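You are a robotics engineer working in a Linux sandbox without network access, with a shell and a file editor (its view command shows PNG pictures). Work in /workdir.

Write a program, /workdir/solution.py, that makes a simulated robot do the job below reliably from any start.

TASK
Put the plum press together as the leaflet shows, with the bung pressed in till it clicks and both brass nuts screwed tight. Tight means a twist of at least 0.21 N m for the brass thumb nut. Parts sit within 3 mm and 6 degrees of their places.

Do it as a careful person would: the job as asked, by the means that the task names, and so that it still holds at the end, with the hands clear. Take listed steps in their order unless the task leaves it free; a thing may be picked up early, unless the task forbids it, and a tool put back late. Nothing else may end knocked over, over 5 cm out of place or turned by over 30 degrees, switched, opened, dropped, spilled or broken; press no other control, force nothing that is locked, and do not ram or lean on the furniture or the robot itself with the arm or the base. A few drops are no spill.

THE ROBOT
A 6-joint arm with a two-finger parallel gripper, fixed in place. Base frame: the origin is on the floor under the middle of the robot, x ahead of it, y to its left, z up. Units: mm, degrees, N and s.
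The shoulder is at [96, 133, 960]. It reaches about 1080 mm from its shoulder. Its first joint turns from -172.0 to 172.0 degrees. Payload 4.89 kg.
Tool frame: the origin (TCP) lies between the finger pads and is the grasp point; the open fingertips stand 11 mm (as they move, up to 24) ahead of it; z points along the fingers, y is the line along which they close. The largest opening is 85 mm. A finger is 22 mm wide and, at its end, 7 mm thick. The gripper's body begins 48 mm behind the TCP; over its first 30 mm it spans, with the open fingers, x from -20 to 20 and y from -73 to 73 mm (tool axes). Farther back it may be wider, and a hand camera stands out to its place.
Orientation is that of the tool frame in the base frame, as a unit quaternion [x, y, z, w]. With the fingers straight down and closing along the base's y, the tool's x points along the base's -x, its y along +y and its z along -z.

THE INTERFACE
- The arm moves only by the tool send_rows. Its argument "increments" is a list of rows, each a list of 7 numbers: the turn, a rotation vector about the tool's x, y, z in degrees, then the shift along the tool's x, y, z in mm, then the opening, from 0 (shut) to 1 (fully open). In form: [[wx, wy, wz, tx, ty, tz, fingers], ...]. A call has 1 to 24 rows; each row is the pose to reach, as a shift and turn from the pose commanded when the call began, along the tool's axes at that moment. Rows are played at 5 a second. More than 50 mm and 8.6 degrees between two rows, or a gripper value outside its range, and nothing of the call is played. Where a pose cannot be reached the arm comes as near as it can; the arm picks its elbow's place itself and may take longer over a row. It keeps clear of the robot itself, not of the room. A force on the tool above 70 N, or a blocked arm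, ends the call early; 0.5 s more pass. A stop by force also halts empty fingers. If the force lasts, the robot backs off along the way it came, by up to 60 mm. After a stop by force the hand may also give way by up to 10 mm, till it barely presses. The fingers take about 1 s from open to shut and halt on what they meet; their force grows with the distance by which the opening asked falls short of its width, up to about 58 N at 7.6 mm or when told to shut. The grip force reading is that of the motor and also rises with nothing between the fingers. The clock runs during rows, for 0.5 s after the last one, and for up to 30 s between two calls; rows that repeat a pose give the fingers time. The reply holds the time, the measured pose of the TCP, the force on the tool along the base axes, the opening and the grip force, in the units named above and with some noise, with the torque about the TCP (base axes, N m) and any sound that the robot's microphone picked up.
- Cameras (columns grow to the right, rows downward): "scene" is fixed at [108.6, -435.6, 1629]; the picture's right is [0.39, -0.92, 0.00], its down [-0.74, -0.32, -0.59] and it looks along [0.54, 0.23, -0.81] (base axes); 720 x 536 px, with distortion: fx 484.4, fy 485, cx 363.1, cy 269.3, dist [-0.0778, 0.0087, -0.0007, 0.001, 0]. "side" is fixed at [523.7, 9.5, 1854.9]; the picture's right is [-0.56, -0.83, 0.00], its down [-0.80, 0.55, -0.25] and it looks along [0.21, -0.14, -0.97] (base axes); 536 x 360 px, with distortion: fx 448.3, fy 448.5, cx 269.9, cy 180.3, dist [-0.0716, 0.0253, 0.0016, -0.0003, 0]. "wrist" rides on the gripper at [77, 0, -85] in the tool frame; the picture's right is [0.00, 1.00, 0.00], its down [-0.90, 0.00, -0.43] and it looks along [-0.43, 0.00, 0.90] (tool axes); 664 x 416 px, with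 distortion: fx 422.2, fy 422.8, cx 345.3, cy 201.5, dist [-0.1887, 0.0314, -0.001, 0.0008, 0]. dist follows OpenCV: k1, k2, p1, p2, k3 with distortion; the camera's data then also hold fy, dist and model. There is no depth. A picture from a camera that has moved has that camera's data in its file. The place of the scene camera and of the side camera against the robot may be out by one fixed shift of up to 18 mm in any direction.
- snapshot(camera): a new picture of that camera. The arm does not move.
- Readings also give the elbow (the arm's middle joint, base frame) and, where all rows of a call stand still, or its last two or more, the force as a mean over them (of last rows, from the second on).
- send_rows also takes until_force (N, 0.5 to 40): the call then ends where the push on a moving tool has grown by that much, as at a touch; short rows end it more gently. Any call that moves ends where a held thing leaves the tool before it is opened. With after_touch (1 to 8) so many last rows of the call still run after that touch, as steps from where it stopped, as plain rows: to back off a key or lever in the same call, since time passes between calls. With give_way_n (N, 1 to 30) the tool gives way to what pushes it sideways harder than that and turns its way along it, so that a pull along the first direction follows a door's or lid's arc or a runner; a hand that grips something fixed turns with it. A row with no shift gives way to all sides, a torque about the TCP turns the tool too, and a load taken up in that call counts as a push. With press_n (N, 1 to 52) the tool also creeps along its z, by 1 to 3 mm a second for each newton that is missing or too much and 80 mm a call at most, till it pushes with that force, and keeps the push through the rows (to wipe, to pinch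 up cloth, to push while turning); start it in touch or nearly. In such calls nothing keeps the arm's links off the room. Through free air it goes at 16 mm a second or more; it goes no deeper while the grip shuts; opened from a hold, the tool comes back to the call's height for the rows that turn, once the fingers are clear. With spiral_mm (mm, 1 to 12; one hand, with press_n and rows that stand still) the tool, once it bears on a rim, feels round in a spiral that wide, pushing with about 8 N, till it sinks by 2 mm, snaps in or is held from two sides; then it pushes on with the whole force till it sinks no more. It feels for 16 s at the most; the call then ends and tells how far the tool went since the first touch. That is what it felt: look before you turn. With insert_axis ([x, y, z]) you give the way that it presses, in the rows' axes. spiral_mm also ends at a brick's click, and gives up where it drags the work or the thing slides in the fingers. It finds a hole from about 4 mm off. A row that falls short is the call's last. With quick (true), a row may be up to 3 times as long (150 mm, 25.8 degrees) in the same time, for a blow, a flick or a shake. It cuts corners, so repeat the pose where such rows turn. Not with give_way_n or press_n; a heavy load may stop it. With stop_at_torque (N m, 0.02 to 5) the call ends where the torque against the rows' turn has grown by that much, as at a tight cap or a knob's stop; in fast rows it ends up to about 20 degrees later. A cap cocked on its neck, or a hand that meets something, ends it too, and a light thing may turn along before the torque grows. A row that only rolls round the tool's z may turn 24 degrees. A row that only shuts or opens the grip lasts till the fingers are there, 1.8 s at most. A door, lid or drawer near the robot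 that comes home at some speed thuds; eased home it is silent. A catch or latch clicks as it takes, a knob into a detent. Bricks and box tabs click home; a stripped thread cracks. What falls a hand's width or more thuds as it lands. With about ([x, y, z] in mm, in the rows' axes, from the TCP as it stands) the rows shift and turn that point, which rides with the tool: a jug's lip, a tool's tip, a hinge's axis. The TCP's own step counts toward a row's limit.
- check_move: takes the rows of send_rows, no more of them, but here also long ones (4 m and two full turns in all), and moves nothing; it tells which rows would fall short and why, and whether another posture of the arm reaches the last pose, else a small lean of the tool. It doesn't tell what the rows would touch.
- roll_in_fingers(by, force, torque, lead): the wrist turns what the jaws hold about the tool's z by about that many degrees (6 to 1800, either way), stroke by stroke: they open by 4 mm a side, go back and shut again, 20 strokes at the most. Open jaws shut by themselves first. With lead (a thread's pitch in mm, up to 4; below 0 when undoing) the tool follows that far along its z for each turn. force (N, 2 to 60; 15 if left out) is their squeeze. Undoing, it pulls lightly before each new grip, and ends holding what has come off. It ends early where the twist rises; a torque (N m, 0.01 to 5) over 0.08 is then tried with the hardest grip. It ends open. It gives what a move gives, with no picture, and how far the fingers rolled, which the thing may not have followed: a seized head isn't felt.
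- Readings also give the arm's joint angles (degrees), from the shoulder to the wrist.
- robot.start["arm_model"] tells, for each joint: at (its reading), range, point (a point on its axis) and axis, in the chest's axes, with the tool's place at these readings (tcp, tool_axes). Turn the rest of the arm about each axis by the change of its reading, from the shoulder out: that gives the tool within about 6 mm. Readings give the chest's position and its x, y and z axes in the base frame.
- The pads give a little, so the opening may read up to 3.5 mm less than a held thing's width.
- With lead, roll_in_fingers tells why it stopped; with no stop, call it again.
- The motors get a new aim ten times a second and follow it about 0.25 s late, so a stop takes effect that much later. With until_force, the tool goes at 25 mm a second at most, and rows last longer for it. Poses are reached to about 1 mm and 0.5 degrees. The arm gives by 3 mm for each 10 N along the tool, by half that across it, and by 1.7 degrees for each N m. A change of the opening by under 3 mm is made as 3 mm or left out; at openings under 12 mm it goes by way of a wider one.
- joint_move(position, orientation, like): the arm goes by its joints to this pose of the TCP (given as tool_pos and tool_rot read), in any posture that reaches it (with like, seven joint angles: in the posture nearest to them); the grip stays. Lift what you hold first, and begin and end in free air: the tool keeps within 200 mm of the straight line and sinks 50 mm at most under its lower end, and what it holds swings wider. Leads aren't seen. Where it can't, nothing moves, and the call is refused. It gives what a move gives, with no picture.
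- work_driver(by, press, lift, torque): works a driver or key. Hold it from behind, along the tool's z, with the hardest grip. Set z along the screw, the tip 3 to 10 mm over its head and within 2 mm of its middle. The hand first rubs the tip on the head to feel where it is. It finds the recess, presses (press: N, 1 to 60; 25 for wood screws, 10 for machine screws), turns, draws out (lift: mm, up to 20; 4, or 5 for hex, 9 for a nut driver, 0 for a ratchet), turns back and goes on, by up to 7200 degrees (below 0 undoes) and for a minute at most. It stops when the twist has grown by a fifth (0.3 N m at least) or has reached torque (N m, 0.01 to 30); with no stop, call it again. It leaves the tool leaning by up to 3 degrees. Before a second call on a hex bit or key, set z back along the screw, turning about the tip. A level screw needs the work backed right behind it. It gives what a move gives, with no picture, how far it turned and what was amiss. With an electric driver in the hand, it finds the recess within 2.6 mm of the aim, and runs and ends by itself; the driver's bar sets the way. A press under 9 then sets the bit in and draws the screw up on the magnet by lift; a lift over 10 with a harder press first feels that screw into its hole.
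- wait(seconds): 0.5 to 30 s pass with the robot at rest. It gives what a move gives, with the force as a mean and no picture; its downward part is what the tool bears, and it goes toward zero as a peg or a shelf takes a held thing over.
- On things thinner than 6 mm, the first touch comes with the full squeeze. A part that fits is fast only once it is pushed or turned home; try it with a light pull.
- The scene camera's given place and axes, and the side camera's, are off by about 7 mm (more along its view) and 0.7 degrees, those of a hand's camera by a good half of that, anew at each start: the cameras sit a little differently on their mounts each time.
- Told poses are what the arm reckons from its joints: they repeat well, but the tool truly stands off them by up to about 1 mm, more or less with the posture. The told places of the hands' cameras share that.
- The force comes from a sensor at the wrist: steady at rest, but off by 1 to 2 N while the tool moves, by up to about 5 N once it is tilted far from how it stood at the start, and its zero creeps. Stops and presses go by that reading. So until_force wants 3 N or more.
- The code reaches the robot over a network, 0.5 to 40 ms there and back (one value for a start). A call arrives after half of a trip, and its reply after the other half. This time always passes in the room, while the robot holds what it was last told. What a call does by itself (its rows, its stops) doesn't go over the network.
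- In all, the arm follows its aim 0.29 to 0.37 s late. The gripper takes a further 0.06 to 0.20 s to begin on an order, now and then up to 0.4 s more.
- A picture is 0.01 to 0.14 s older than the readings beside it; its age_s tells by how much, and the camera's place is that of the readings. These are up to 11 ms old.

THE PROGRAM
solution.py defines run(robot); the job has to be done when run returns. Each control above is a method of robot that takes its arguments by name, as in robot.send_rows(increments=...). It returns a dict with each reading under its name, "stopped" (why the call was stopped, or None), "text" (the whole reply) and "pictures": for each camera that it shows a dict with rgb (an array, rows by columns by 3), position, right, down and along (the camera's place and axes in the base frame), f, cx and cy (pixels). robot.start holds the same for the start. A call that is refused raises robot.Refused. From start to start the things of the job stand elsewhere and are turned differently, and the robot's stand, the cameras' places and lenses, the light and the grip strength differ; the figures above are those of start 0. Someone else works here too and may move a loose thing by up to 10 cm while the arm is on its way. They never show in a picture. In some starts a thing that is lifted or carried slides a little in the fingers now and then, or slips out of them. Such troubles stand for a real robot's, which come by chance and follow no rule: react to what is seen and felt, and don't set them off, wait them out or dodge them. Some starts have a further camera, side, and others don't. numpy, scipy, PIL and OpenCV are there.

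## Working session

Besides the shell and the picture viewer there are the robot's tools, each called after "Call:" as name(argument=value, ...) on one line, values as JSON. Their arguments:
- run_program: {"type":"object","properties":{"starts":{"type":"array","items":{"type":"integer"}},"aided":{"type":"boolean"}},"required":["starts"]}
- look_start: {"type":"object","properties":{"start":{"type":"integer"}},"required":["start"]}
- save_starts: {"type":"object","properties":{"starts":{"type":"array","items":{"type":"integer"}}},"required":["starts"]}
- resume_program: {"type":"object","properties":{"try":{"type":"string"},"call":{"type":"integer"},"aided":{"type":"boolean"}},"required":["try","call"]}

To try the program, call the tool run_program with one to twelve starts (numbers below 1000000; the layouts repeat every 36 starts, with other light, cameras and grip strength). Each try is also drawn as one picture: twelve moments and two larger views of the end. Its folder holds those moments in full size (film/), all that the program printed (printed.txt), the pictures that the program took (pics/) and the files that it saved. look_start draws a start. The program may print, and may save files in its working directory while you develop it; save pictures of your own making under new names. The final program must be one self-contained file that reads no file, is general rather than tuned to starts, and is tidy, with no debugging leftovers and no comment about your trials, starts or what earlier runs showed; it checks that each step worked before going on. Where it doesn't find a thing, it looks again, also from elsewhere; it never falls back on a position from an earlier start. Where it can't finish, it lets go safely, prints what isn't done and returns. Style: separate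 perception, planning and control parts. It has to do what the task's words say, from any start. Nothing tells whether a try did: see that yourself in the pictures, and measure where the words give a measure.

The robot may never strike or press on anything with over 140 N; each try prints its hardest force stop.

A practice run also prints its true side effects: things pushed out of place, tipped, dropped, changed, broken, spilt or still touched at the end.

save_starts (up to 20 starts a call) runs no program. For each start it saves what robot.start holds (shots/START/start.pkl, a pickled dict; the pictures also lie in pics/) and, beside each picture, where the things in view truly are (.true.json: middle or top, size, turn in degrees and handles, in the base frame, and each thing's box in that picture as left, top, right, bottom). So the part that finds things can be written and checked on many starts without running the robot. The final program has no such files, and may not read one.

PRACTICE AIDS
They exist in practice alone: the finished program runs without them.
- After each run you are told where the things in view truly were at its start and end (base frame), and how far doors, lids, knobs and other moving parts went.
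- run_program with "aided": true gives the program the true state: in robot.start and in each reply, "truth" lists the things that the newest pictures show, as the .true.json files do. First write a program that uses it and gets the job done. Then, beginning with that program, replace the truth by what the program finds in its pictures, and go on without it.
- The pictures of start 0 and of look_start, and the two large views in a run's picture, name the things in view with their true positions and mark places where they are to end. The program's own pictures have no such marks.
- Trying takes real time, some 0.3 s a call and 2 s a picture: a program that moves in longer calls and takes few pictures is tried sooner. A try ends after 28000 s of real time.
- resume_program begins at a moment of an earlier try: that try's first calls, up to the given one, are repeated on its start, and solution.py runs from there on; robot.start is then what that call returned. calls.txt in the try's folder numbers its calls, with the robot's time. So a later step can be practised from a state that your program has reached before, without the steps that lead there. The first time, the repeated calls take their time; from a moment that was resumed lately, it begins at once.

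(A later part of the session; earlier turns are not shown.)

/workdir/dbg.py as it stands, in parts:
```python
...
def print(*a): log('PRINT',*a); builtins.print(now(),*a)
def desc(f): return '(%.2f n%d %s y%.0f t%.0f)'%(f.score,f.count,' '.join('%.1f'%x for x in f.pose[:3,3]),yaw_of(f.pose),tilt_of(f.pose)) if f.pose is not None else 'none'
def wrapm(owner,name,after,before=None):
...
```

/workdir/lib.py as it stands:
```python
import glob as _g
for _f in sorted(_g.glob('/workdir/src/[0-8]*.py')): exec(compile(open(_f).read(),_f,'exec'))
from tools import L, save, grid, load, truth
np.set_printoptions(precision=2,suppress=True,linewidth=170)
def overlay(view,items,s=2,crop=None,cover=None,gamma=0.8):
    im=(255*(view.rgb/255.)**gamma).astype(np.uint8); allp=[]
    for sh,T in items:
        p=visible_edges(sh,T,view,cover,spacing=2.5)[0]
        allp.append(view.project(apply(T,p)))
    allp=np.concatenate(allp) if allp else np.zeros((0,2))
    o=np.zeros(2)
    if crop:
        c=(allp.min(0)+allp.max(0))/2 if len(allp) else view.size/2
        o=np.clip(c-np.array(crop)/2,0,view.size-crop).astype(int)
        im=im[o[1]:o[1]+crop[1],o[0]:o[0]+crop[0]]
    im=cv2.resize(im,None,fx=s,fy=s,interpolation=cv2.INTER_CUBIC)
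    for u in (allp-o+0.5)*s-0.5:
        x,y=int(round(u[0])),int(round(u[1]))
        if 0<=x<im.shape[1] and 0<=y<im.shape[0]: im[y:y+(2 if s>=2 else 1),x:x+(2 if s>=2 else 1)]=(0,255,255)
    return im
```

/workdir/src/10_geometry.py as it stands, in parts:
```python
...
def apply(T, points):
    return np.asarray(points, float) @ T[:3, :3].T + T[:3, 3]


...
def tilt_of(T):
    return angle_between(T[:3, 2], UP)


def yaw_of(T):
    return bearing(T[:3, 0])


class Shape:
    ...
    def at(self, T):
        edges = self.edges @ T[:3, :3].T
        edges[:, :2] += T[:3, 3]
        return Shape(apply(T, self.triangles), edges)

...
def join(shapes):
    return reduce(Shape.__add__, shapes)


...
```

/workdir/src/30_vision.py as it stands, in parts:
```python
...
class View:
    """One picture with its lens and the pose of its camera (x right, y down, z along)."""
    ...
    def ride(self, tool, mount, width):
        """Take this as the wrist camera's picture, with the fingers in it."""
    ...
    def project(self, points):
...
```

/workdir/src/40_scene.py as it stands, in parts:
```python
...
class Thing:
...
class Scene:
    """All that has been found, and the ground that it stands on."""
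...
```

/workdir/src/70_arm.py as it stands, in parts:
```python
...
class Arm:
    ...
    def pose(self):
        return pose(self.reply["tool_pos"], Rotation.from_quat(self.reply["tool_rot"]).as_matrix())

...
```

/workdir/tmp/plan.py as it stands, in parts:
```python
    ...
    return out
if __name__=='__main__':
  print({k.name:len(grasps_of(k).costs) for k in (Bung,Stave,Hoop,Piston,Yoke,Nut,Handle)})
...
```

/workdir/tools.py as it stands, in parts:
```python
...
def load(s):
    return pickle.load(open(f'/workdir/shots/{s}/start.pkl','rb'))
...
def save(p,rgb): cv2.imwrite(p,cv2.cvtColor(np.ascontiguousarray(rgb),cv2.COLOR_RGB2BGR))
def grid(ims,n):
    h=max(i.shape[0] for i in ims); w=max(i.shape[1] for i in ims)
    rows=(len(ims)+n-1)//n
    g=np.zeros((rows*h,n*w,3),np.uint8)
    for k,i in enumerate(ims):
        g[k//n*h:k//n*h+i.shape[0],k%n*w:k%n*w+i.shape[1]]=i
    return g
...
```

```bash
cd /workdir && ls runs/016_start0; tail -5 runs/016_start0/printed.txt; cut -c1-170 runs/016_start0/log.txt | tail -12; echo ------; cut -c1-150 runs/016_start2/log.txt | sed -n '28,400p' | grep -v "check stave\|PLAN stave" | head -150
```

```text
calls.txt
film
film.png
log.txt
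pics
printed.txt
solution.py
  52.2 #20 check stave v 16,18,20 0.58 n227 [-0.1  0.1  0.1  0.3  0.2  0.4]
  52.2 #20 check stave v 16,18,20 0.52 n186 [-0.3  0.1  0.1  0.2  0.4  0. ]
  52.2 #20 check stave v 16,18,20 0.52 n219 [-0.1  0.2 -0.1  0.  -0.1 -0.9]
  52.2 #20 check stave v 16,18,20 0.56 n175 [-0.5 -0.  -0.1 -0.   0.1 -0.2]
  65.2 #28 check yoke v 24,26,28 0.57 n1824 [-0.2  0.1  0.3 -0.5 -0.5 -0. ]
  65.2 #28 cand hoop v 14,16,18,20 (0.44 n644 1052.1 18.1 754.9 y0 t14) (0.35 n279 713.4 -187.7 755.1 y36 t13) (0.29 n279 722.9 -191.9 752.7 y144 t7) 6.2s
  84.7 #34 cand hoop v 30,32,34 (0.62 n1129 1052.5 17.6 755.2 y0 t14) (0.28 n1115 1054.0 18.0 754.8 y0 t1) (0.17 n1229 1056.7 19.6 764.8 y-94 t10) 1.3s
  84.7 #34 cand piston v 14,16,18,20 (0.44 n379 921.5 133.7 756.5 y0 t0) (0.16 n176 932.0 -257.7 747.6 y-33 t25) (0.15 n175 731.7 -200.6 750.8 y135 t24) 9.2s
 103.5 #40 cand piston v 36,38,40 (0.56 n515 921.5 133.5 756.6 y-0 t0) (0.21 n504 921.4 132.0 758.7 y101 t16) (0.16 n520 919.7 133.8 760.9 y-0 t18) 1.3s
 103.5 #40 cand handle v 22,24,26,28 (0.49 n386 527.7 -376.1 764.4 y44 t2) (0.39 n364 527.8 -376.0 764.6 y44 t105) (0.39 n367 527.9 -375.9 764.6 y-136 t74) 22.1s
 137.4 #46 cand handle v 42,44,46 (0.50 n505 528.2 -375.9 764.0 y44 t1) (0.38 n467 528.2 -375.8 764.0 y-136 t90) (0.38 n461 528.2 -375.9 764.0 y44 t89) 1.7s
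 137.4 #46 cand nut v 22,24,26,28 (0.59 n187 432.5 -353.7 763.8 y144 t1) (0.58 n185 456.3 -279.0 763.7 y71 t2) (0.30 n189 455.3 -278.4 765.7 y-72 t38) 2.6s
------
 198.6 #52 cand nut v 48,50,52 (0.62 n331 530.1 -104.5 748.7 y-0 t1) (0.13 n376 521.4 -97.2 756.8 y134 t93) (0.12 n317 522.5 -108.7 753.4 y33 t61) 1.1
 198.6 #52 cand nut v 22,24,26,28 (0.51 n185 410.6 -263.9 763.6 y-72 t1) (0.43 n111 529.6 -103.2 747.3 y-0 t2) (0.27 n177 527.3 -102.8 752.8 y-178 t14
 210.6 #58 cand nut v 54,56,58 (0.61 n335 410.7 -263.8 765.4 y-0 t1) (0.15 n341 418.0 -261.4 768.2 y-148 t57) (0.13 n342 402.1 -263.8 771.7 y-179 t93)
 210.6 #58 cand bung v 22,24,26,28 (0.46 n169 273.5 -357.5 749.2 y-100 t94) (0.22 n161 281.1 -341.3 745.1 y-111 t60) (0.13 n141 502.9 -308.4 762.0 y-1
 232.8 #64 cand bung v 60,62,64 (0.48 n302 274.1 -357.1 750.5 y-104 t95) (0.29 n296 274.7 -357.2 749.0 y66 t78) (0.18 n285 283.4 -341.7 746.3 y-120 t5
 232.8 #64 PLAN bung [ 276. -353.  750.] t95 seat None w16 lean 5/4 acc 0.9/0.0 5s
 245.3 #67 check bung v 67 0.49 n123 [-0.9  0.7  0.   0.  -0.  -0.2]
 250.7 #70   grip w 17.2 F [ 0.  -0.4  0.2]
 256.8 #73   held bung v 73 0.42 n89 [ 0.1 -0.1 -0.2  0.   0.2  0.9] w16.8
 259.9 #76   held bung v 76 0.40 n89 [ 0.1 -0.  -0.1  0.   0.2  0.2] w16.8
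 262.2 #78   touch [-0.1  0.   4.3] F [ 0.4 -0.5  1. ]
 274.8 #87 cand bung v 83,85,87 (0.49 n307 410.1 -321.3 766.7 y30 t95) (0.27 n313 410.8 -321.2 765.7 y-159 t80) (0.17 n276 398.1 -328.3 764.5 y24 t30)
 274.8 #87 PLAN bung [ 406. -324.  766.] t95 seat 8 w16 lean 65/30 acc 0.1/0.2 1s
 283.4 #90 check bung v 90 0.46 n122 [-1.5 -0.3 -0.  -0.   0.  -0.2]
 288.5 #93   grip w 15.2 F [-1.  -0.4 -0.9]
 296.3 #97   held bung v 97 0.33 n83 [-0.6 -0.2  0.2  0.2 -0.6  0.1] w15.2
 296.3 #97   pan v 97 0.56 n746 [ 0.6 -0.3] -0.3
 299.0 #100   held bung v 100 0.41 n87 [-0.3  0.1  0.5 -0.3 -0.1  0.1] w15.6
 299.0 #100   pan v 100 0.54 n614 [ 0.4 -0.5] -0.2
 301.7 #102   touch [ 0.3 -0.3 11.1] F [-0.9 -0.4  1.2]
 303.3 #103   press 10  [ 653.1 -137.   803.5] F [-1.2  0.1  9.2] w 15.6
 305.0 #104   press 20  [ 652.9 -136.8  800.8] F [-3.7  1.7 19.3] w 15.6
 305.0 #105    ! None ['heard: snap']
 306.6 #105   press 28  [ 652.9 -136.6  796.4] F [-4.8  2.2 21.3] w 15.6
 311.7 #110 check bung v 110 0.48 n106 [-0.3  0.2  0.7  0.5 -0.3 -0. ]
 322.0 #116   grip w 8.0 F [-0.3 -0.2  0.4]
 327.2 #119   held stave v 119 0.69 n71 [ 0.1 -0.1 -0.6 -0.1  0.5 -0.2] w8.0
 327.2 #119   pan v 119 0.59 n1236 [-0.4  0.3] 0.2
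 329.7 #122   held stave v 122 0.69 n72 [ 0.2 -0.1 -0.2  0.1 -0.1 -0.1] w8.0
 329.7 #122   pan v 122 0.57 n1273 [0.2 0. ] 0.1
 344.5 #133   grip w 8.0 F [0.3 0.  0.2]
 351.0 #136   held stave v 136 0.73 n58 [ 0.  -0.1 -0.6 -0.2  0.2 -0.3] w8.0
 351.0 #136   pan v 136 0.55 n1306 [-0.2  0.4] -0.1
 353.5 #139   held stave v 139 0.68 n59 [ 0.2 -0.1 -0.3 -0.1 -0.1 -0.1] w8.0
 353.5 #139   pan v 139 0.51 n1373 [-0.3  0.1] -0.1
 369.8 #150   grip w 8.0 F [ 0.3 -1.   0.2]
 375.0 #153   held stave v 153 0.66 n70 [-0.   0.  -0.1  0.2  0.4  0. ] w8.0
 375.0 #153   pan v 153 0.58 n1166 [0. 0.] 0.2
 379.9 #156   held stave v 156 0.62 n46 [ 0.2 -0.2 -0.2 -0.  -0.  -0.4] w8.0
 379.9 #156   pan v 156 0.52 n1286 [0.2 0.1] 0.0
 395.3 #167   grip w 8.0 F [ 0.  -0.1  0.6]
 401.3 #170   held stave v 170 0.65 n82 [-0.4 -0.3 -0.3 -0.3  0.6 -0.6] w8.0
 401.3 #170   pan v 170 0.56 n1102 [-0.5 -0. ] 0.1
 406.2 #173   held stave v 173 0.60 n51 [-0.4  0.  -0.7 -0.1  0.6  0.2] w8.0
 406.2 #173   pan v 173 0.50 n1260 [ 0.1 -0.2] 0.1
 422.1 #184   grip w 8.0 F [-0.1 -0.7  0.6]
 429.0 #187   held stave v 187 0.66 n58 [ 0.3 -0.2 -0.2  0.2  0.5 -0.4] w8.0
 429.0 #187   pan v 187 0.50 n1193 [-0.3 -0. ] 0.0
 433.9 #190   held stave v 190 0.62 n41 [ 0.1  0.  -0.2 -0.2  0.2  0. ] w8.0
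 433.9 #190   pan v 190 0.47 n1344 [-0.1  0.1] 0.1
 450.8 #201   grip w 8.0 F [ 0.3 -0.2  0. ]
 457.1 #204   held stave v 204 0.58 n81 [-0.9 -0.2 -0.7 -0.2  0.7 -0.5] w8.0
 457.1 #204   pan v 204 0.52 n1063 [-0.   0.4] -0.1
 462.0 #207   held stave v 207 0.67 n82 [ 0.5 -0.1 -0.2  0.  -0.3 -0. ] w8.0
 462.0 #207   pan v 207 0.47 n1201 [ 0.2 -0. ] -0.2
 478.2 #218   grip w 8.0 F [ 0.2 -0.1  0.2]
 482.6 #221   held stave v 221 0.54 n70 [-0.4 -0.3 -0.8 -0.3  0.6 -0.6] w8.0
 482.6 #221   pan v 221 0.53 n1024 [ 0.6 -0. ] 0.1
 487.5 #224   held stave v 224 0.70 n72 [ 0.1  0.1 -0.2  0.3  0.   0.2] w8.0
 487.5 #224   pan v 224 0.49 n1152 [ 0.4 -0.1] 0.1
 502.4 #235   grip w 8.0 F [ 0.5 -0.6  0.3]
 507.8 #238   held stave v 238 0.63 n71 [-0.4  0.  -0.6  0.2  0.2  0. ] w8.0
 507.8 #238   pan v 238 0.49 n1005 [-0.1 -0.2] 0.0
 512.7 #241   held stave v 241 0.72 n47 [ 0.2 -0.2 -0.2 -0.1 -0.  -0.5] w8.0
 512.7 #241   pan v 241 0.45 n1141 [-0.2  0.3] -0.2
 527.8 #252   grip w 8.0 F [ 0.2 -0.2  0.4]
 535.8 #256   held stave v 256 0.54 n70 [-0.1 -0.1 -0.2  0.1  0.7 -0.4] w8.0
 535.8 #256   pan v 256 0.50 n1140 [-0.5  0.2] 0.2
 540.8 #259   held stave v 259 0.55 n46 [ 0.1 -0.  -0.1  0.3  0.2 -0.1] w8.0
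 540.8 #259   pan v 259 0.46 n1280 [-0.3 -0. ] 0.0
 557.8 #270   grip w 8.0 F [0.3 0.  0.5]
 566.1 #274   held stave v 274 0.56 n70 [ 0.  -0.3 -0.  -0.3  0.6 -0.6] w8.0
 566.1 #274   pan v 274 0.49 n1071 [-0.2 -0.1] -0.0
 570.9 #277   held stave v 277 0.66 n45 [ 0.1  0.1 -0.   0.1 -0.   0.3] w8.0
 570.9 #277   pan v 277 0.47 n1192 [-0.3 -0.4] 0.1
 577.5 #283 PLAN hoop [1070.   37.  759.] t10 seat 18 w17 lean 26/36 acc 0.0/0.0 6s
 589.8 #286 check hoop v 286 0.59 n656 [-0.3 -0.   0.1  0.1  0.1  0. ]
 594.6 #289   grip w 18.0 F [0.  0.6 0.5]
 600.3 #292   held hoop v 292 0.62 n526 [ 0.5 -0.4 -0.8  0.8  0.3  0.3] w18.0
 600.3 #292   pan v 292 0.50 n728 [-0.1  0.2] 0.1
 603.9 #295   held hoop v 295 0.67 n530 [ 0.1  0.1 -0.2  0.  -0.  -0. ] w18.0
 603.9 #295   pan v 295 0.47 n695 [ 0.3 -0.2] 0.2
 607.4 #297   touch [-0.  -0.3  3.2] F [ 0.1  0.3 -0.1]
 610.1 #300 check hoop v 300 0.69 n598 [-0.1 -0.3  0.1 -0.  -0.   0.1]
 610.1 #300 PLAN piston [881. 207. 799.] t0 seat 13 w22 lean 0/0 acc 0.0/0.0 0s
 615.0 #303 check piston v 303 0.52 n263 [-0.2 -0.4 -0.2 -0.  -0.2 -0.2]
 620.2 #306   grip w 21.6 F [ 0.2 -0.1  0.6]
 626.4 #309   held piston v 309 0.62 n252 [-0.6 -0.3 -0.   0.1  0.4 -0.2] w21.6
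 626.4 #309   pan v 309 0.51 n893 [ 0.1 -0.5] -0.2
 628.6 #312   held piston v 312 0.62 n252 [ 0.  -0.  -0.  -0.  -0.  -0.2] w21.6
 628.6 #312   pan v 312 0.50 n914 [ 0.1 -0.2] -0.1
 635.5 #314   touch [ 0.2 -0.5  3.3] F [ 1.2 -0.2  0.5]
 638.0 #317 check piston v 317 0.40 n197 [-0.1 -0.4  0.4  0.1  0.1  0. ]
 638.0 #317 PLAN yoke [ 509. -396.  813.] t1 seat 0 w8 lean 1/0 acc 0.0/0.0 0s
 642.5 #320 check yoke v 320 0.65 n601 [-0.1 -0.1  0.1  0.2  0.3  0.1]
 647.4 #323   grip w 8.0 F [0.6 0.1 0.9]
 652.4 #326   held yoke v 326 0.66 n625 [-0.3 -0.3 -0.6  0.2 -0.   0.1] w8.0
 652.4 #326   pan v 326 0.53 n908 [-0. -0.] 0.2
 655.9 #329   held yoke v 329 0.64 n622 [-0.1 -0.1 -0.1 -0.1  0.1 -0. ] w8.0
 655.9 #329   pan v 329 0.50 n873 [-0.2 -0. ] 0.3
 659.6 #331   touch [-0.  -0.4 18.8] F [ 0.5  0.4 -2.4]
 662.4 #335   held yoke v 335 0.64 n622 [ 0.1 -0.2 -0.1  0.2  0.1 -0.1] w8.0
 662.4 #335   pan v 335 0.45 n876 [ 0.2 -0.4] -0.2
 665.8 #337   touch [ 0.3  0.2 28.4] F [ 1.   0.3 -1.8]
 665.8 #338    ! stopped in row 3: it sank and bears again, or is held from two sides; the commanded pose is now the measured o ['the tool went since 
 669.9 #338   press 10 {'rows': 3, 'spiral_mm': 3} [ 728.5 -218.7  965.6] F [ 0.1  0.1 -1.3] w 8.0
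 670.9 #339   touch [ 0.   0.  13.3] F [ 0.2  0.2 -1.7]
 674.0 #343   held yoke v 343 0.63 n627 [ 0.2 -0.  -0.  -0.5  0.1 -0.1] w8.0
 674.0 #343   pan v 343 0.35 n854 [-0.2 -0.9] -0.4
 677.3 #346   touch [-0.5 -0.1 39.5] F [0.9 1.1 1.7]
 677.3 #347    ! stopped in row 3: it sank and bears again, or is held from two sides; the commanded pose is now the measured o ['the tool went since 
 684.0 #347   press 10 {'rows': 3, 'spiral_mm': 5} [ 727.8 -216.9  963.8] F [ 0.2 -1.8 -1.8] w 8.0
 685.0 #348   touch [ 0.1 -0.2 29.3] F [ 0.2 -0.8 -2.1]
 686.9 #350 PRINT Setback: the yoke does not go down to its place.
 686.9 #350 PLAN yoke [ 728. -219.  927.] t0 seat 0 w8 lean 0/0 acc 0.0/0.1 0s
 687.9 #352   held yoke v 352 0.65 n636 [-0.  -0.2 -1.7 -0.3  0.6  0.1] w8.0
 687.9 #352   pan v 352 0.23 n961 [1.3 1.6] -0.8
 694.8 #358   pan v 354,356,358 0.12 n2035 [-0.3 -2.9] -0.2
 694.8 #358   pan v 354,356,358 0.10 n1785 [0.7 1.8] 177.6
 694.8 #358   pan v 354,356,358 0.09 n1966 [0.3 2.8] -3.0
 694.8 #358   pan v 354,356,358 0.06 n1804 [-0.7 -1.6] -67.1
 694.8 #358   pan v 354,356,358 0.06 n1601 [ 27.8 -18.1] 32.6
 694.8 #358   pan v 354,356,358 0.07 n1560 [ 14.3 -13.3] -160.7
 694.8 #358   pan v 354,356,358 0.09 n1940 [ 1.7 -0.2] 0.1
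 694.8 #358   pan v 354,356,358 0.06 n1519 [ 34.3 -31.8] 10.9
 694.8 #358   pan v 354,356,358 0.06 n1387 [  4.7 -39. ] -167.0
 694.8 #358 PRINT Setback: the pan is not to be seen.
 694.8 #358 PLAN yoke none 0s
 694.8 #358 PRINT Setback: there is no way to move the yoke.
 694.8 #358 PLAN yoke none 0s
 694.8 #358 PRINT Setback: there is no way to move the yoke.
 694.8 #358 PLAN yoke none 0s
 694.8 #358 PRINT Setback: there is no way to move the yoke.
 694.8 #358 PLAN yoke none 0s
 694.8 #358 PRINT Setback: there is no way to move the yoke.
 694.8 #358 PLAN yoke none 0s
 694.8 #358 PRINT Setback: there is no way to move the yoke.
 694.8 #358 PLAN yoke none 0s
 694.8 #358 PRINT Setback: there is no way to move the yoke.
 694.8 #358 PLAN yoke none 0s
 694.8 #358 PRINT Setback: there is no way to move the yoke.
 694.8 #358 PLAN yoke none 0s
 694.8 #358 PRINT Setback: there is no way to move the yoke.
 694.8 #358 PRINT Stopped: the yoke could not be put in its place.
```

View /workdir/runs/016_start2/film.png

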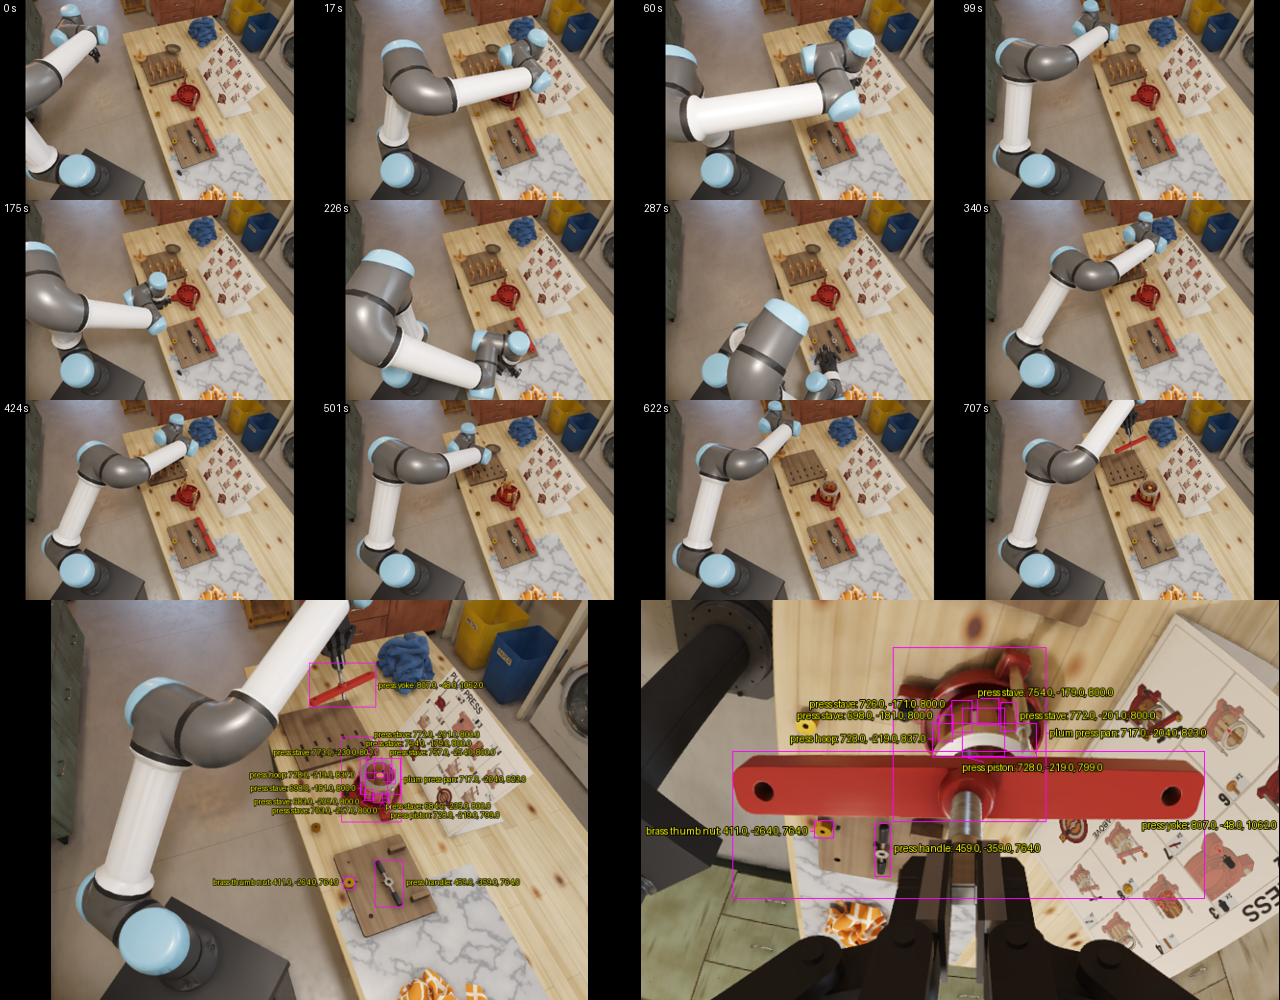

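```bash
cd /workdir && ls -l --time-style=full-iso runs/016_start*/ solution.py | cut -c24-; cat /sys/fs/cgroup/memory.events /sys/fs/cgroup/memory.peak /sys/fs/cgroup/memory.max 2>/dev/null; dmesg 2>/dev/null | tail -5; free -m; tail -3 runs/016_start0/calls.txt | cut -c1-200; cat tools.py
```

```text
t 91646 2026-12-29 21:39:14.065856071 +0000 solution.py



t    1019 1970-01-01 00:00:00.000000000 +0000 calls.txt
t    4096 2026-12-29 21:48:28.945879475 +0000 film
t 1497426 1970-01-01 00:00:00.000000000 +0000 film.png
t    2887 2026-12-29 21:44:20.773869008 +0000 log.txt
t    4096 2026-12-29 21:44:34.760808883 +0000 pics
t       0 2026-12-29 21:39:53.673857742 +0000 printed.txt
t   91646 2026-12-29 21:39:53.270617895 +0000 solution.py



t    7653 1970-01-01 00:00:00.000000000 +0000 calls.txt
t    4096 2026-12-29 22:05:03.205921412 +0000 film
t 1575608 1970-01-01 00:00:00.000000000 +0000 film.png
t   14568 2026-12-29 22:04:00.725918776 +0000 log.txt
t  350785 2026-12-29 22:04:19.989919589 +0000 meta.pkl
t   12288 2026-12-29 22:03:50.146370388 +0000 pics
t     644 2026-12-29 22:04:19.989919589 +0000 printed.txt
t   91646 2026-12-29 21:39:55.632635765 +0000 solution.py



t    2973 1970-01-01 00:00:00.000000000 +0000 calls.txt
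t    4096 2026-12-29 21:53:55.465893247 +0000 film
t 1649447 1970-01-01 00:00:00.000000000 +0000 film.png
t    5708 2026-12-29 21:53:35.305892397 +0000 log.txt
t  232945 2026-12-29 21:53:38.389892527 +0000 meta.pkl
t    4096 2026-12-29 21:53:33.858229745 +0000 pics
t      80 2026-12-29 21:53:38.393892527 +0000 printed.txt
t   91646 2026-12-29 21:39:53.975869110 +0000 solution.py



t    4278 1970-01-01 00:00:00.000000000 +0000 calls.txt
t    4096 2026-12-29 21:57:24.517902065 +0000 film
t 1687564 1970-01-01 00:00:00.000000000 +0000 film.png
t    9435 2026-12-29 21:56:42.693927380 +0000 log.txt
t  204114 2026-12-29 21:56:45.541900421 +0000 meta.pkl
t    4096 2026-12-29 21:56:26.640332498 +0000 pics
t     540 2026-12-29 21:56:45.545900421 +0000 printed.txt
t   91646 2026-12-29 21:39:54.081781795 +0000 solution.py
               total        used        free      shared  buff/cache   available
Mem:            3984         268        3797          13          85        3716
Swap:              0           0           0
50 147.4 s snapshot
51 150.8 s send_rows
52 150.8 s snapshot
import pickle, json, numpy as np, cv2
def load(s):
    return pickle.load(open(f'/workdir/shots/{s}/start.pkl','rb'))
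def truth(s):
    out=[]
    import glob
    for f in sorted(glob.glob(f'/workdir/shots/{s}/pics/*.true.json')):
        for t in json.load(open(f))['things']:
            if not any(o['name']==t['name'] and o['centre']==t['centre'] for o in out): out.append(t)
    return out
def save(p,rgb): cv2.imwrite(p,cv2.cvtColor(np.ascontiguousarray(rgb),cv2.COLOR_RGB2BGR))
def grid(ims,n):
    h=max(i.shape[0] for i in ims); w=max(i.shape[1] for i in ims)
    rows=(len(ims)+n-1)//n
    g=np.zeros((rows*h,n*w,3),np.uint8)
    for k,i in enumerate(ims):
        g[k//n*h:k//n*h+i.shape[0],k%n*w:k%n*w+i.shape[1]]=i
    return g
def proj(cam,P):
    P=np.atleast_2d(np.asarray(P,float))-np.asarray(cam['position'])
    x=P@np.asarray(cam['right']); y=P@np.asarray(cam['down']); z=P@np.asarray(cam['along'])
    x=x/z;y=y/z; k1,k2,p1,p2,k3=cam['dist']; r2=x*x+y*y
    f=1+k1*r2+k2*r2*r2+k3*r2**3
    xd=x*f+2*p1*x*y+p2*(r2+2*x*x); yd=y*f+p1*(r2+2*y*y)+2*p2*x*y
    return np.stack([cam['f']*xd+cam['cx'],cam['fy']*yd+cam['cy']],1)
def ortho(cam,c,yaw,w,h,z,s=1.0):
    a=np.radians(yaw); u=np.array([np.cos(a),np.sin(a),0]); v=np.array([np.sin(a),-np.cos(a),0])
    X,Y=np.meshgrid((np.arange(int(w*s))/s-w/2),(np.arange(int(h*s))/s-h/2))
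    P=np.array([c[0],c[1],z])+X[...,None]*u+Y[...,None]*v
    uv=proj(cam,P.reshape(-1,3)).reshape(X.shape+(2,)).astype(np.float32)
    return cv2.remap(cam['rgb'],uv[...,0],uv[...,1],cv2.INTER_CUBIC)
def L(run,name):
    import glob
    d=glob.glob(f'/workdir/runs/{run:03d}_*')[0]
    return pickle.load(open(f'{d}/{name}.pkl','rb'))
def show(run,names,n=3,out='a',s=1):
    ims=[]
    for k in names:
        im=L(run,k)['rgb'].copy()
        if s!=1: im=cv2.resize(im,None,fx=s,fy=s,interpolation=cv2.INTER_CUBIC)
        cv2.putText(im,k,(5,20),0,0.6,(255,0,255),1); ims.append(im)
    save(f'/workdir/tmp/{out}.png',grid(ims,n))
def LS(run,start,name):
    return pickle.load(open(f'/workdir/runs/{run:03d}_start{start}/{name}.pkl','rb'))
```

```bash
cd /workdir && cut -c1-190 runs/016_start3/log.txt | grep -v "check stave" | tail -32; echo -----;  cut -c1-190 runs/016_start4/log.txt | grep -v "check stave" | sed -n '18,75p'
```

```text
  19.3 #10 cand rack v 2,4,6,8,10 (0.47 n457 882.4 -34.6 740.0 y45 t0) (0.38 n476 906.3 -58.5 740.0 y45 t0) (0.35 n476 915.5 -67.6 740.0 y45 t0) 4.4s
  19.3 #10 board rack (0.47 n875 882.8 -35.0 740.0 y-135 t0)
  19.3 #10 cand tray v 2,4,6,8,10 (0.33 n622 458.9 -416.4 740.0 y45 t0) (0.17 n728 922.4 -475.2 740.0 y139 t0) (0.16 n840 924.5 -450.0 740.0 y49 t0) 4.1s
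  19.3 #10 board tray (0.41 n947 459.0 -416.5 740.0 y-135 t0)
  32.8 #12 cand leaflet v 2,4,6,8,10,12 (0.41 n408 839.5 -387.9 741.7 y-131 t0) (0.35 n418 813.3 -418.4 741.7 y-131 t0) (0.33 n385 891.1 -328.0 741.7 y-131 t0) 9.1s
  66.4 #28 check yoke v 24,26,28 0.55 n1831 [ 0.1 -0.3 -0.6  0.  -0.1 -0.1]
  66.4 #28 cand hoop v 14,16,18,20 (0.49 n812 1021.2 7.1 756.3 y72 t1) (0.24 n788 1023.4 6.2 765.8 y144 t12) (0.24 n797 1020.7 10.4 764.7 y-108 t11) 6.1s
  85.9 #34 cand hoop v 30,32,34 (0.58 n1160 1021.9 7.4 755.6 y60 t0) (0.20 n1152 1023.6 9.3 765.2 y157 t10) (0.12 n1207 1013.1 -2.5 766.6 y-30 t5) 1.6s
  85.9 #34 cand piston v 14,16,18,20 (0.43 n369 884.7 147.0 756.6 y144 t0) (0.19 n369 886.7 145.5 758.0 y157 t18) (0.19 n369 885.9 146.9 760.8 y-164 t18) 7.9s
 103.8 #40 cand piston v 36,38,40 (0.47 n492 884.7 147.3 756.0 y60 t0) (0.12 n505 883.8 149.4 766.2 y-72 t14) (0.07 n520 858.0 145.6 774.1 y10 t25) 1.4s
 103.8 #40 cand handle v 22,24,26,28 (0.44 n377 470.7 -422.9 763.5 y61 t2) (0.35 n360 470.8 -422.8 763.3 y61 t118) (0.36 n342 470.7 -422.8 763.3 y-119 t113) 22.5s
 138.5 #46 cand handle v 42,44,46 (0.41 n479 471.0 -423.1 763.7 y61 t0) (0.33 n441 471.0 -423.5 764.2 y61 t95) (0.33 n439 471.0 -423.5 764.3 y-119 t85) 1.6s
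 138.5 #46 cand nut v 22,24,26,28 (0.54 n176 412.1 -285.7 748.2 y1 t2) (0.52 n162 524.3 -225.0 748.2 y70 t7) (0.38 n164 525.5 -225.6 749.1 y144 t22) 2.5s
 151.8 #52 cand nut v 48,50,52 (0.72 n322 412.7 -285.2 747.5 y1 t2) (0.15 n334 422.3 -287.4 765.5 y-49 t69) (0.10 n390 422.6 -288.4 757.4 y-31 t120) 1.2s
 151.8 #52 cand nut v 22,24,26,28 (0.52 n162 524.3 -225.0 748.2 y70 t7) (0.43 n170 412.2 -285.6 748.6 y-144 t6) (0.38 n164 525.5 -225.6 749.1 y144 t22) 2.2s
 200.7 #58 cand nut v 54,56,58 (0.71 n323 525.6 -224.5 747.6 y70 t1) (0.14 n376 530.7 -219.7 757.4 y48 t109) (0.13 n350 521.0 -219.4 753.2 y-45 t75) 1.2s
 200.7 #58 cand bung v 22,24,26,28 (0.17 n182 346.6 -425.2 766.4 y19 t88) (0.16 n175 365.5 -415.6 766.8 y40 t94) (0.12 n175 350.8 -409.0 762.5 y108 t100) 7.4s
 219.9 #64 cand bung v 60,62,64 (0.16 n284 357.2 -421.3 770.3 y-179 t169) (0.15 n275 354.6 -421.4 765.7 y24 t51) (0.14 n297 348.0 -426.7 765.5 y-82 t90) 1.2s
 229.8 #70 cand bung v 66,68,70 (0.17 n47 465.4 -410.2 766.4 y-120 t100) (0.12 n68 470.8 -413.8 776.5 y-72 t145) (0.11 n68 476.5 -416.2 775.7 y-108 t159) 6.4s
 249.5 #76 cand bung v 72,74,76 (0.11 n122 465.5 -419.6 761.7 y1 t42) (0.10 n170 471.2 -418.0 766.5 y-103 t125) (0.08 n252 484.5 -407.0 767.3 y-30 t109) 1.4s
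 261.2 #82 cand bung v 78,80,82 (0.12 n60 923.8 -307.8 753.2 y-72 t16) (0.09 n109 463.7 -418.8 765.9 y-28 t56) (0.09 n92 467.1 -418.8 765.5 y-56 t46) 6.0s
 278.9 #89 cand bung v 84,87,89 (0.09 n175 926.2 -304.2 752.7 y64 t84) (0.08 n129 925.0 -306.8 748.9 y-71 t20) (0.07 n170 912.2 -314.5 749.6 y-45 t62) 1.4s
 288.6 #95 cand bung v 91,93,95 (0.10 n68 1006.5 -27.9 764.7 y72 t41) (0.09 n67 923.7 -307.7 761.4 y180 t155) (0.07 n80 1040.3 -29.4 763.4 y-78 t78) 5.6s
 303.7 #101 cand bung v 97,99,101 (0.12 n84 988.4 -11.5 766.8 y37 t36) (0.10 n88 1014.5 -30.4 765.0 y111 t55) (0.07 n56 1071.2 -20.4 755.4 y-63 t100) 4.4s
 317.9 #107 cand bung v 103,105,107 (0.10 n138 992.3 -25.9 762.5 y59 t82) (0.10 n123 990.7 -17.7 759.2 y-91 t86) (0.08 n172 982.5 1.3 762.7 y27 t54) 1.5s
 330.2 #113 cand bung v 109,111,113 (0.23 n104 346.6 -426.1 762.7 y15 t87) (0.23 n105 351.1 -420.4 766.0 y-0 t73) (0.18 n105 351.5 -422.8 765.2 y29 t57) 6.2s
 345.6 #119 cand bung v 115,117,119 (0.18 n313 356.9 -422.3 773.4 y-180 t166) (0.18 n289 351.3 -429.4 762.8 y-127 t92) (0.17 n282 356.6 -420.5 768.2 y-25 t29) 1.4s
 354.9 #125 cand bung v 121,123,125 (0.07 n278 233.6 -556.2 749.1 y-96 t49) (0.06 n275 235.7 -571.3 750.1 y96 t38) (0.06 n287 216.0 -566.5 750.7 y-138 t92) 1.7s
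 371.3 #132 cand bung v 128,130,132 (0.22 n132 358.7 -411.4 767.6 y62 t100) (0.21 n136 354.5 -429.5 765.6 y-115 t93) (0.12 n87 454.6 -455.6 761.7 y-166 t51) 7.9s
 387.9 #138 cand bung v 134,136,138 (0.17 n290 346.0 -422.2 765.0 y160 t90) (0.16 n286 357.1 -421.0 771.0 y-180 t169) (0.16 n276 354.1 -420.5 766.1 y-1 t55) 1.2s
 398.1 #144 cand bung v 140,142,144 (0.17 n138 477.7 -425.6 762.6 y144 t44) (0.10 n218 465.9 -422.9 767.7 y16 t122) (0.10 n153 469.1 -419.4 765.8 y-89 t16) 1.4s
 398.1 #144 PRINT Stopped: a bung is not to be seen.
-----
 180.7 #52 cand nut v 48,50,52 (0.58 n310 498.8 -169.1 764.8 y40 t1) (0.12 n314 503.4 -176.5 771.2 y-60 t93) (0.07 n330 509.5 -163.0 768.2 y-139 t93) 1.1s
 180.7 #52 cand nut v 22,24,26,28 (0.50 n181 412.3 -267.5 763.3 y71 t1) (0.29 n139 498.8 -169.3 762.7 y-0 t3) (0.25 n219 499.0 -169.3 767.9 y-180 t178) 2.4s
 192.7 #58 cand nut v 54,56,58 (0.79 n315 411.8 -267.2 765.0 y80 t1) (0.14 n300 403.8 -262.0 767.3 y-31 t71) 1.1s
 192.7 #58 cand bung v 22,24,26,28 (0.32 n164 325.7 -324.6 748.7 y130 t94) (0.23 n159 325.6 -324.9 748.9 y-50 t73) (0.15 n147 336.1 -339.2 744.7 y111 t57) 9.7s
 212.9 #64 cand bung v 60,62,64 (0.41 n285 325.5 -324.3 750.7 y131 t94) (0.15 n267 334.3 -338.2 747.1 y120 t53) (0.10 n284 332.8 -344.7 751.0 y100 t83) 1.9s
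 212.9 #64 PLAN bung [ 328. -328.  750.] t94 seat None w30 lean 4/4 acc 0.0/0.1 9s
 230.5 #67 check bung v 67 0.45 n123 [ 0.1  0.2 -0.  -0.  -0.   0. ]
 235.7 #70   grip w 28.5 F [-0.4 -0.5  1.3]
 241.1 #73   held bung v 73 0.39 n118 [-0.5  0.2  0.3  0.2 -0.1 -0.4] w28.5
 244.1 #76   held bung v 76 0.33 n121 [-0.2 -0.   0.2 -0.  -0.1 -0.1] w28.5
 246.5 #78   touch [ 0.2 -0.4  3.8] F [-0.3 -0.3  1.2]
 258.1 #87 cand bung v 83,85,87 (0.37 n305 544.0 -227.5 766.4 y-150 t95) (0.16 n269 562.7 -216.9 763.0 y-150 t77) (0.13 n281 561.9 -217.5 766.4 y5 t94) 1.8s
 258.1 #87 PLAN bung [ 548. -225.  766.] t95 seat 10 w16 lean 65/30 acc 0.1/0.1 2s
 268.9 #90 check bung v 90 0.39 n114 [ 1.5  0.8 -0.1  0.  -0.  -0.2]
 272.4 #92   touch [6.8 3.8 4.4] F [-0.9 -0.4  0.8]
 273.3 #93 PRINT Setback: the fingers missed the bung.
 285.5 #101 cand bung v 97,99,101 (0.40 n281 544.2 -227.4 765.9 y-149 t94) (0.13 n276 560.2 -218.6 761.6 y-154 t60) (0.11 n270 538.8 -227.3 763.2 y0 t63) 1.5s
 285.5 #101 PLAN bung [ 548. -225.  766.] t94 seat 10 w16 lean 64/30 acc 0.1/0.1 7s
 304.5 #105 check bung v 105 0.40 n114 [ 1.3  0.8 -0.1  0.  -0.   0.1]
 308.2 #107   touch [4.  2.4 3. ] F [-1.   0.5  0.1]
 309.1 #108 PRINT Setback: the fingers missed the bung.
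 321.2 #116 cand bung v 112,114,116 (0.40 n283 544.1 -227.6 766.0 y-151 t94) (0.13 n266 561.6 -218.8 760.9 y-151 t67) (0.09 n281 557.1 -222.9 765.6 y-90 t17) 1.5s
 321.2 #116 PLAN bung [ 548. -225.  766.] t94 seat 18 w16 lean 34/60 acc 0.3/0.0 8s
 333.9 #119 check bung v 119 0.48 n102 [ 0.2  0.5  0.  -0.   0.   0.3]
 339.1 #122   grip w 14.7 F [-0.7  0.6  0.5]
 345.8 #125   held bung v 125 0.34 n56 [-0.1  0.   0.2 -0.   0.6  0. ] w14.7
 345.8 #125   pan v 125 0.56 n52 [-0.4 -0.5] 0.2
 348.5 #128   held bung v 128 0.36 n64 [-0.7 -0.1 -0.4  0.1 22.8  0.1] w15.6
 348.5 #128   pan v 128 0.40 n63 [-0.5 -0.1] 0.0
 349.8 #129 PRINT Setback: the bung has slid in the fingers, or the pan has moved.
 349.8 #129 PLAN bung [774. -60. 794.] t23 seat 0 w15 lean 59/37 acc 0.0/0.0 0s
 354.6 #131   held bung v 131 0.39 n64 [-0.1 -0.  -0.1  0.1 -0.1  0. ] w15.6
 354.6 #131   pan v 131 0.59 n927 [0.7 0.2] 0.1
 357.4 #134   held bung v 134 0.37 n64 [ 0.1 -0.   0.1  0.   0.   0. ] w15.6
 357.4 #134   pan v 134 0.58 n928 [0.6 0.1] -0.0
 359.8 #136   touch [-0.1 -0.4 14.6] F [0.2 0.  2.3]
 362.4 #140   held bung v 140 0.37 n64 [ 0.  0.  0. -0.  0.  0.] w15.6
 362.4 #140   pan v 140 0.57 n917 [0.3 0.2] 0.0
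 364.7 #142   touch [-0.2 -0.2 14.6] F [-0.6 -0.1  1.9]
 364.7 #143    ! None ['the tool went since the first touch: [1.0, 0.1, -2.3]']
 382.0 #143   press 10 {'rows': 3, 'spiral_mm': 3} [785.2 -71.3 807.7] F [-3.4  3.9  8.5] w 15.6
 383.1 #144   touch [ 0.2  0.2 14.7] F [-0.7 -0.5  1.1]
 384.8 #145   press 10  [785.9 -72.3 807.7] F [-1.8  0.4  8.4] w 15.6
 386.4 #146   press 20  [786.2 -72.6 807.7] F [-2.9  1.  20.2] w 15.6
 388.6 #148 PRINT Setback: the bung did not click.
 388.6 #148 PLAN bung [772. -62. 790.] t0 seat 0 w15 lean 36/37 acc 0.0/0.0 0s
 389.6 #150   held bung v 150 0.39 n64 [-0.5  0.  -0.4  0.  -0.2  0. ] w15.6
 389.6 #150   pan v 150 0.58 n936 [ 0.1 -0.2] 0.0
 392.3 #153   held bung v 153 0.36 n62 [ 0.  -0.  -0.   0.1 -0.   0.1] w15.6
 392.3 #153   pan v 153 0.57 n914 [-0.2 -0. ] -0.0
 394.8 #155   touch [ 0.1  0.2 12.3] F [-0.1 -0.3  1.2]
 396.4 #156   press 10  [784.  -70.7 807.5] F [-1.6  0.1  8.1] w 15.6
 398.1 #157   press 20  [784.6 -71.1 807.7] F [-3.4  0.7 19.7] w 15.6
 400.2 #159 PRINT Setback: the bung did not click.
 400.2 #159 PLAN bung [772. -62. 791.] t0 seat 0 w15 lean 37/37 acc 0.0/0.0 0s
 401.3 #161   held bung v 161 0.37 n62 [-0.  -0.  -0.1 -0.  -0.  -0.1] w15.6
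 401.3 #161   pan v 161 0.60 n926 [-0.  -0.1] 0.0
 404.0 #164   held bung v 164 0.35 n62 [ 0.1  0.  -0.  -0.   0.  -0. ] w15.6
```

```bash
cd /workdir && cat runs/016_start2/pics/329_wrist.json | head -c 700; cat > rv.py <<'EOF'
"""run viewer: python rv.py RUN START calls... [-s scale] [-c w,h]"""
import sys; sys.path.insert(0,'/workdir')
from lib import *
import pickle,json,time
KINDS={k.name:k for k in (Pan,Rack,Tray,Leaflet,Bung,Stave,Hoop,Piston,Yoke,Handle,Nut)}
def desc(f): return '(%.2f n%d %s y%.0f t%.0f)'%(f.score,f.count,' '.join('%.1f'%x for x in f.pose[:3,3]),yaw_of(f.pose),tilt_of(f.pose))
class Run:
    def __init__(s,run,start):
        s.d=f'/workdir/runs/{run:03d}_start{start}'; m=pickle.load(open(s.d+'/meta.pkl','rb')); s.meta={x['call']:x for x in m['meta']}; s.things=m['things']; s.mount=m['meta'][-1]['mount']
    def view(s,n):
        m=s.meta[n]; p=json.load(open(f'{s.d}/pics/{n:03d}_wrist.json')); p['rgb']=cv2.imread(f'{s.d}/pics/{n:03d}_wrist.png')[...,::-1]
        v=View(p); v.ride(m['tool'],s.mount,m['width']); v.index=n; return v
    def scene(s,n=None):
        sc=Scene(); sc.things=[Thing(KINDS[k],T,f) for k,T,f in (s.meta[n]['things'] if n else s.things)]; return sc
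    def hold(s,n): return s.meta[n]['hold']
    def pic(s,n,scale=1,crop=None,only=None,at=None,ov=True):
        v=s.view(n); sc=s.scene(n); h=s.hold(n)
        if h: sc.things[h[0]].pose=v.tool@h[1]
        items=[(t.kind.shape,t.pose) for t in sc.things if not only or t.kind.name in only] if ov else []
        im=overlay(v,items,scale,cover=join([t.kind.shape.at(t.pose) for t in sc.things]) if sc.things else None)
        if crop:
            c=v.project(at if at is not None else (sc.things[h[0]].middle if h else apply(v.tool,[0,0,60])))*scale; wh=np.array(crop)*scale
            o=np.clip(c-wh/2,0,v.size*scale-wh).astype(int); im=im[o[1]:o[1]+int(wh[1]),o[0]:o[0]+int(wh[0])].copy()
        cv2.putText(im,str(n),(5,20),0,0.6,(255,0,255),2); return im
if __name__=='__main__':
    import argparse; a=argparse.ArgumentParser(); a.add_argument('n',nargs='+',type=int); a.add_argument('-s',type=int,default=1); a.add_argument('-c'); a.add_argument('-o',default='a'); a.add_argument('-g',type=int,default=2); a.add_argument('-k'); a.add_argument('-a'); a.add_argument('-r',action='store_true'); a=a.parse_args()
    r=Run(*a.n[:2]); save(f'/workdir/tmp/{a.o}.png',grid([r.pic(n,a.s,a.c and eval(a.c),a.k,a.a and eval(a.a),not a.r) for n in a.n[2:]],a.g))
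EOF
export OMP_NUM_THREADS=1 OPENBLAS_NUM_THREADS=1; python rv.py 16 2 329 335 343 352 -o a; python rv.py 16 3 22 24 26 28 -o b -r
```

```text
{"position": [653.5, -111.8, 899.1], "right": [0.5372, 0.8433, 0.0095], "down": [0.3917, -0.2595, 0.8827], "along": [0.747, -0.4705, -0.4697], "f": 422.2, "cx": 345.3, "cy": 201.5, "fy": 422.8, "dist": [-0.1887, 0.0314, -0.001, 0.0008, 0], "model": "radial", "age_s": 0.131}Traceback (most recent call last):
  File "/workdir/rv.py", line 27, in <module>
    r=Run(*a.n[:2]); save(f'/workdir/tmp/{a.o}.png',grid([r.pic(n,a.s,a.c and eval(a.c),a.k,a.a and eval(a.a),not a.r) for n in a.n[2:]],a.g))
                                                          ~~~~~^^^^^^^^^^^^^^^^^^^^^^^^^^^^^^^^^^^^^^^^^^^^^^^^^^^^^^^
  File "/workdir/rv.py", line 17, in pic
    v=s.view(n); sc=s.scene(n); h=s.hold(n)
  File "/workdir/rv.py", line 11, in view
    m=s.meta[n]; p=json.load(open(f'{s.d}/pics/{n:03d}_wrist.json')); p['rgb']=cv2.imread(f'{s.d}/pics/{n:03d}_wrist.png')[...,::-1]
                             ~~~~^^^^^^^^^^^^^^^^^^^^^^^^^^^^^^^^^^
FileNotFoundError: [Errno 2] No such file or directory: '/workdir/runs/016_start2/pics/335_wrist.json'
Traceback (most recent call last):
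  File "/workdir/rv.py", line 27, in <module>
    r=Run(*a.n[:2]); save(f'/workdir/tmp/{a.o}.png',grid([r.pic(n,a.s,a.c and eval(a.c),a.k,a.a and eval(a.a),not a.r) for n in a.n[2:]],a.g))
                                                          ~~~~~^^^^^^^^^^^^^^^^^^^^^^^^^^^^^^^^^^^^^^^^^^^^^^^^^^^^^^^
  File "/workdir/rv.py", line 17, in pic
    v=s.view(n); sc=s.scene(n); h=s.hold(n)
  File "/workdir/rv.py", line 11, in view
    m=s.meta[n]; p=json.load(open(f'{s.d}/pics/{n:03d}_wrist.json')); p['rgb']=cv2.imread(f'{s.d}/pics/{n:03d}_wrist.png')[...,::-1]
                             ~~~~^^^^^^^^^^^^^^^^^^^^^^^^^^^^^^^^^^
FileNotFoundError: [Errno 2] No such file or directory: '/workdir/runs/016_start3/pics/022_wrist.json'
```

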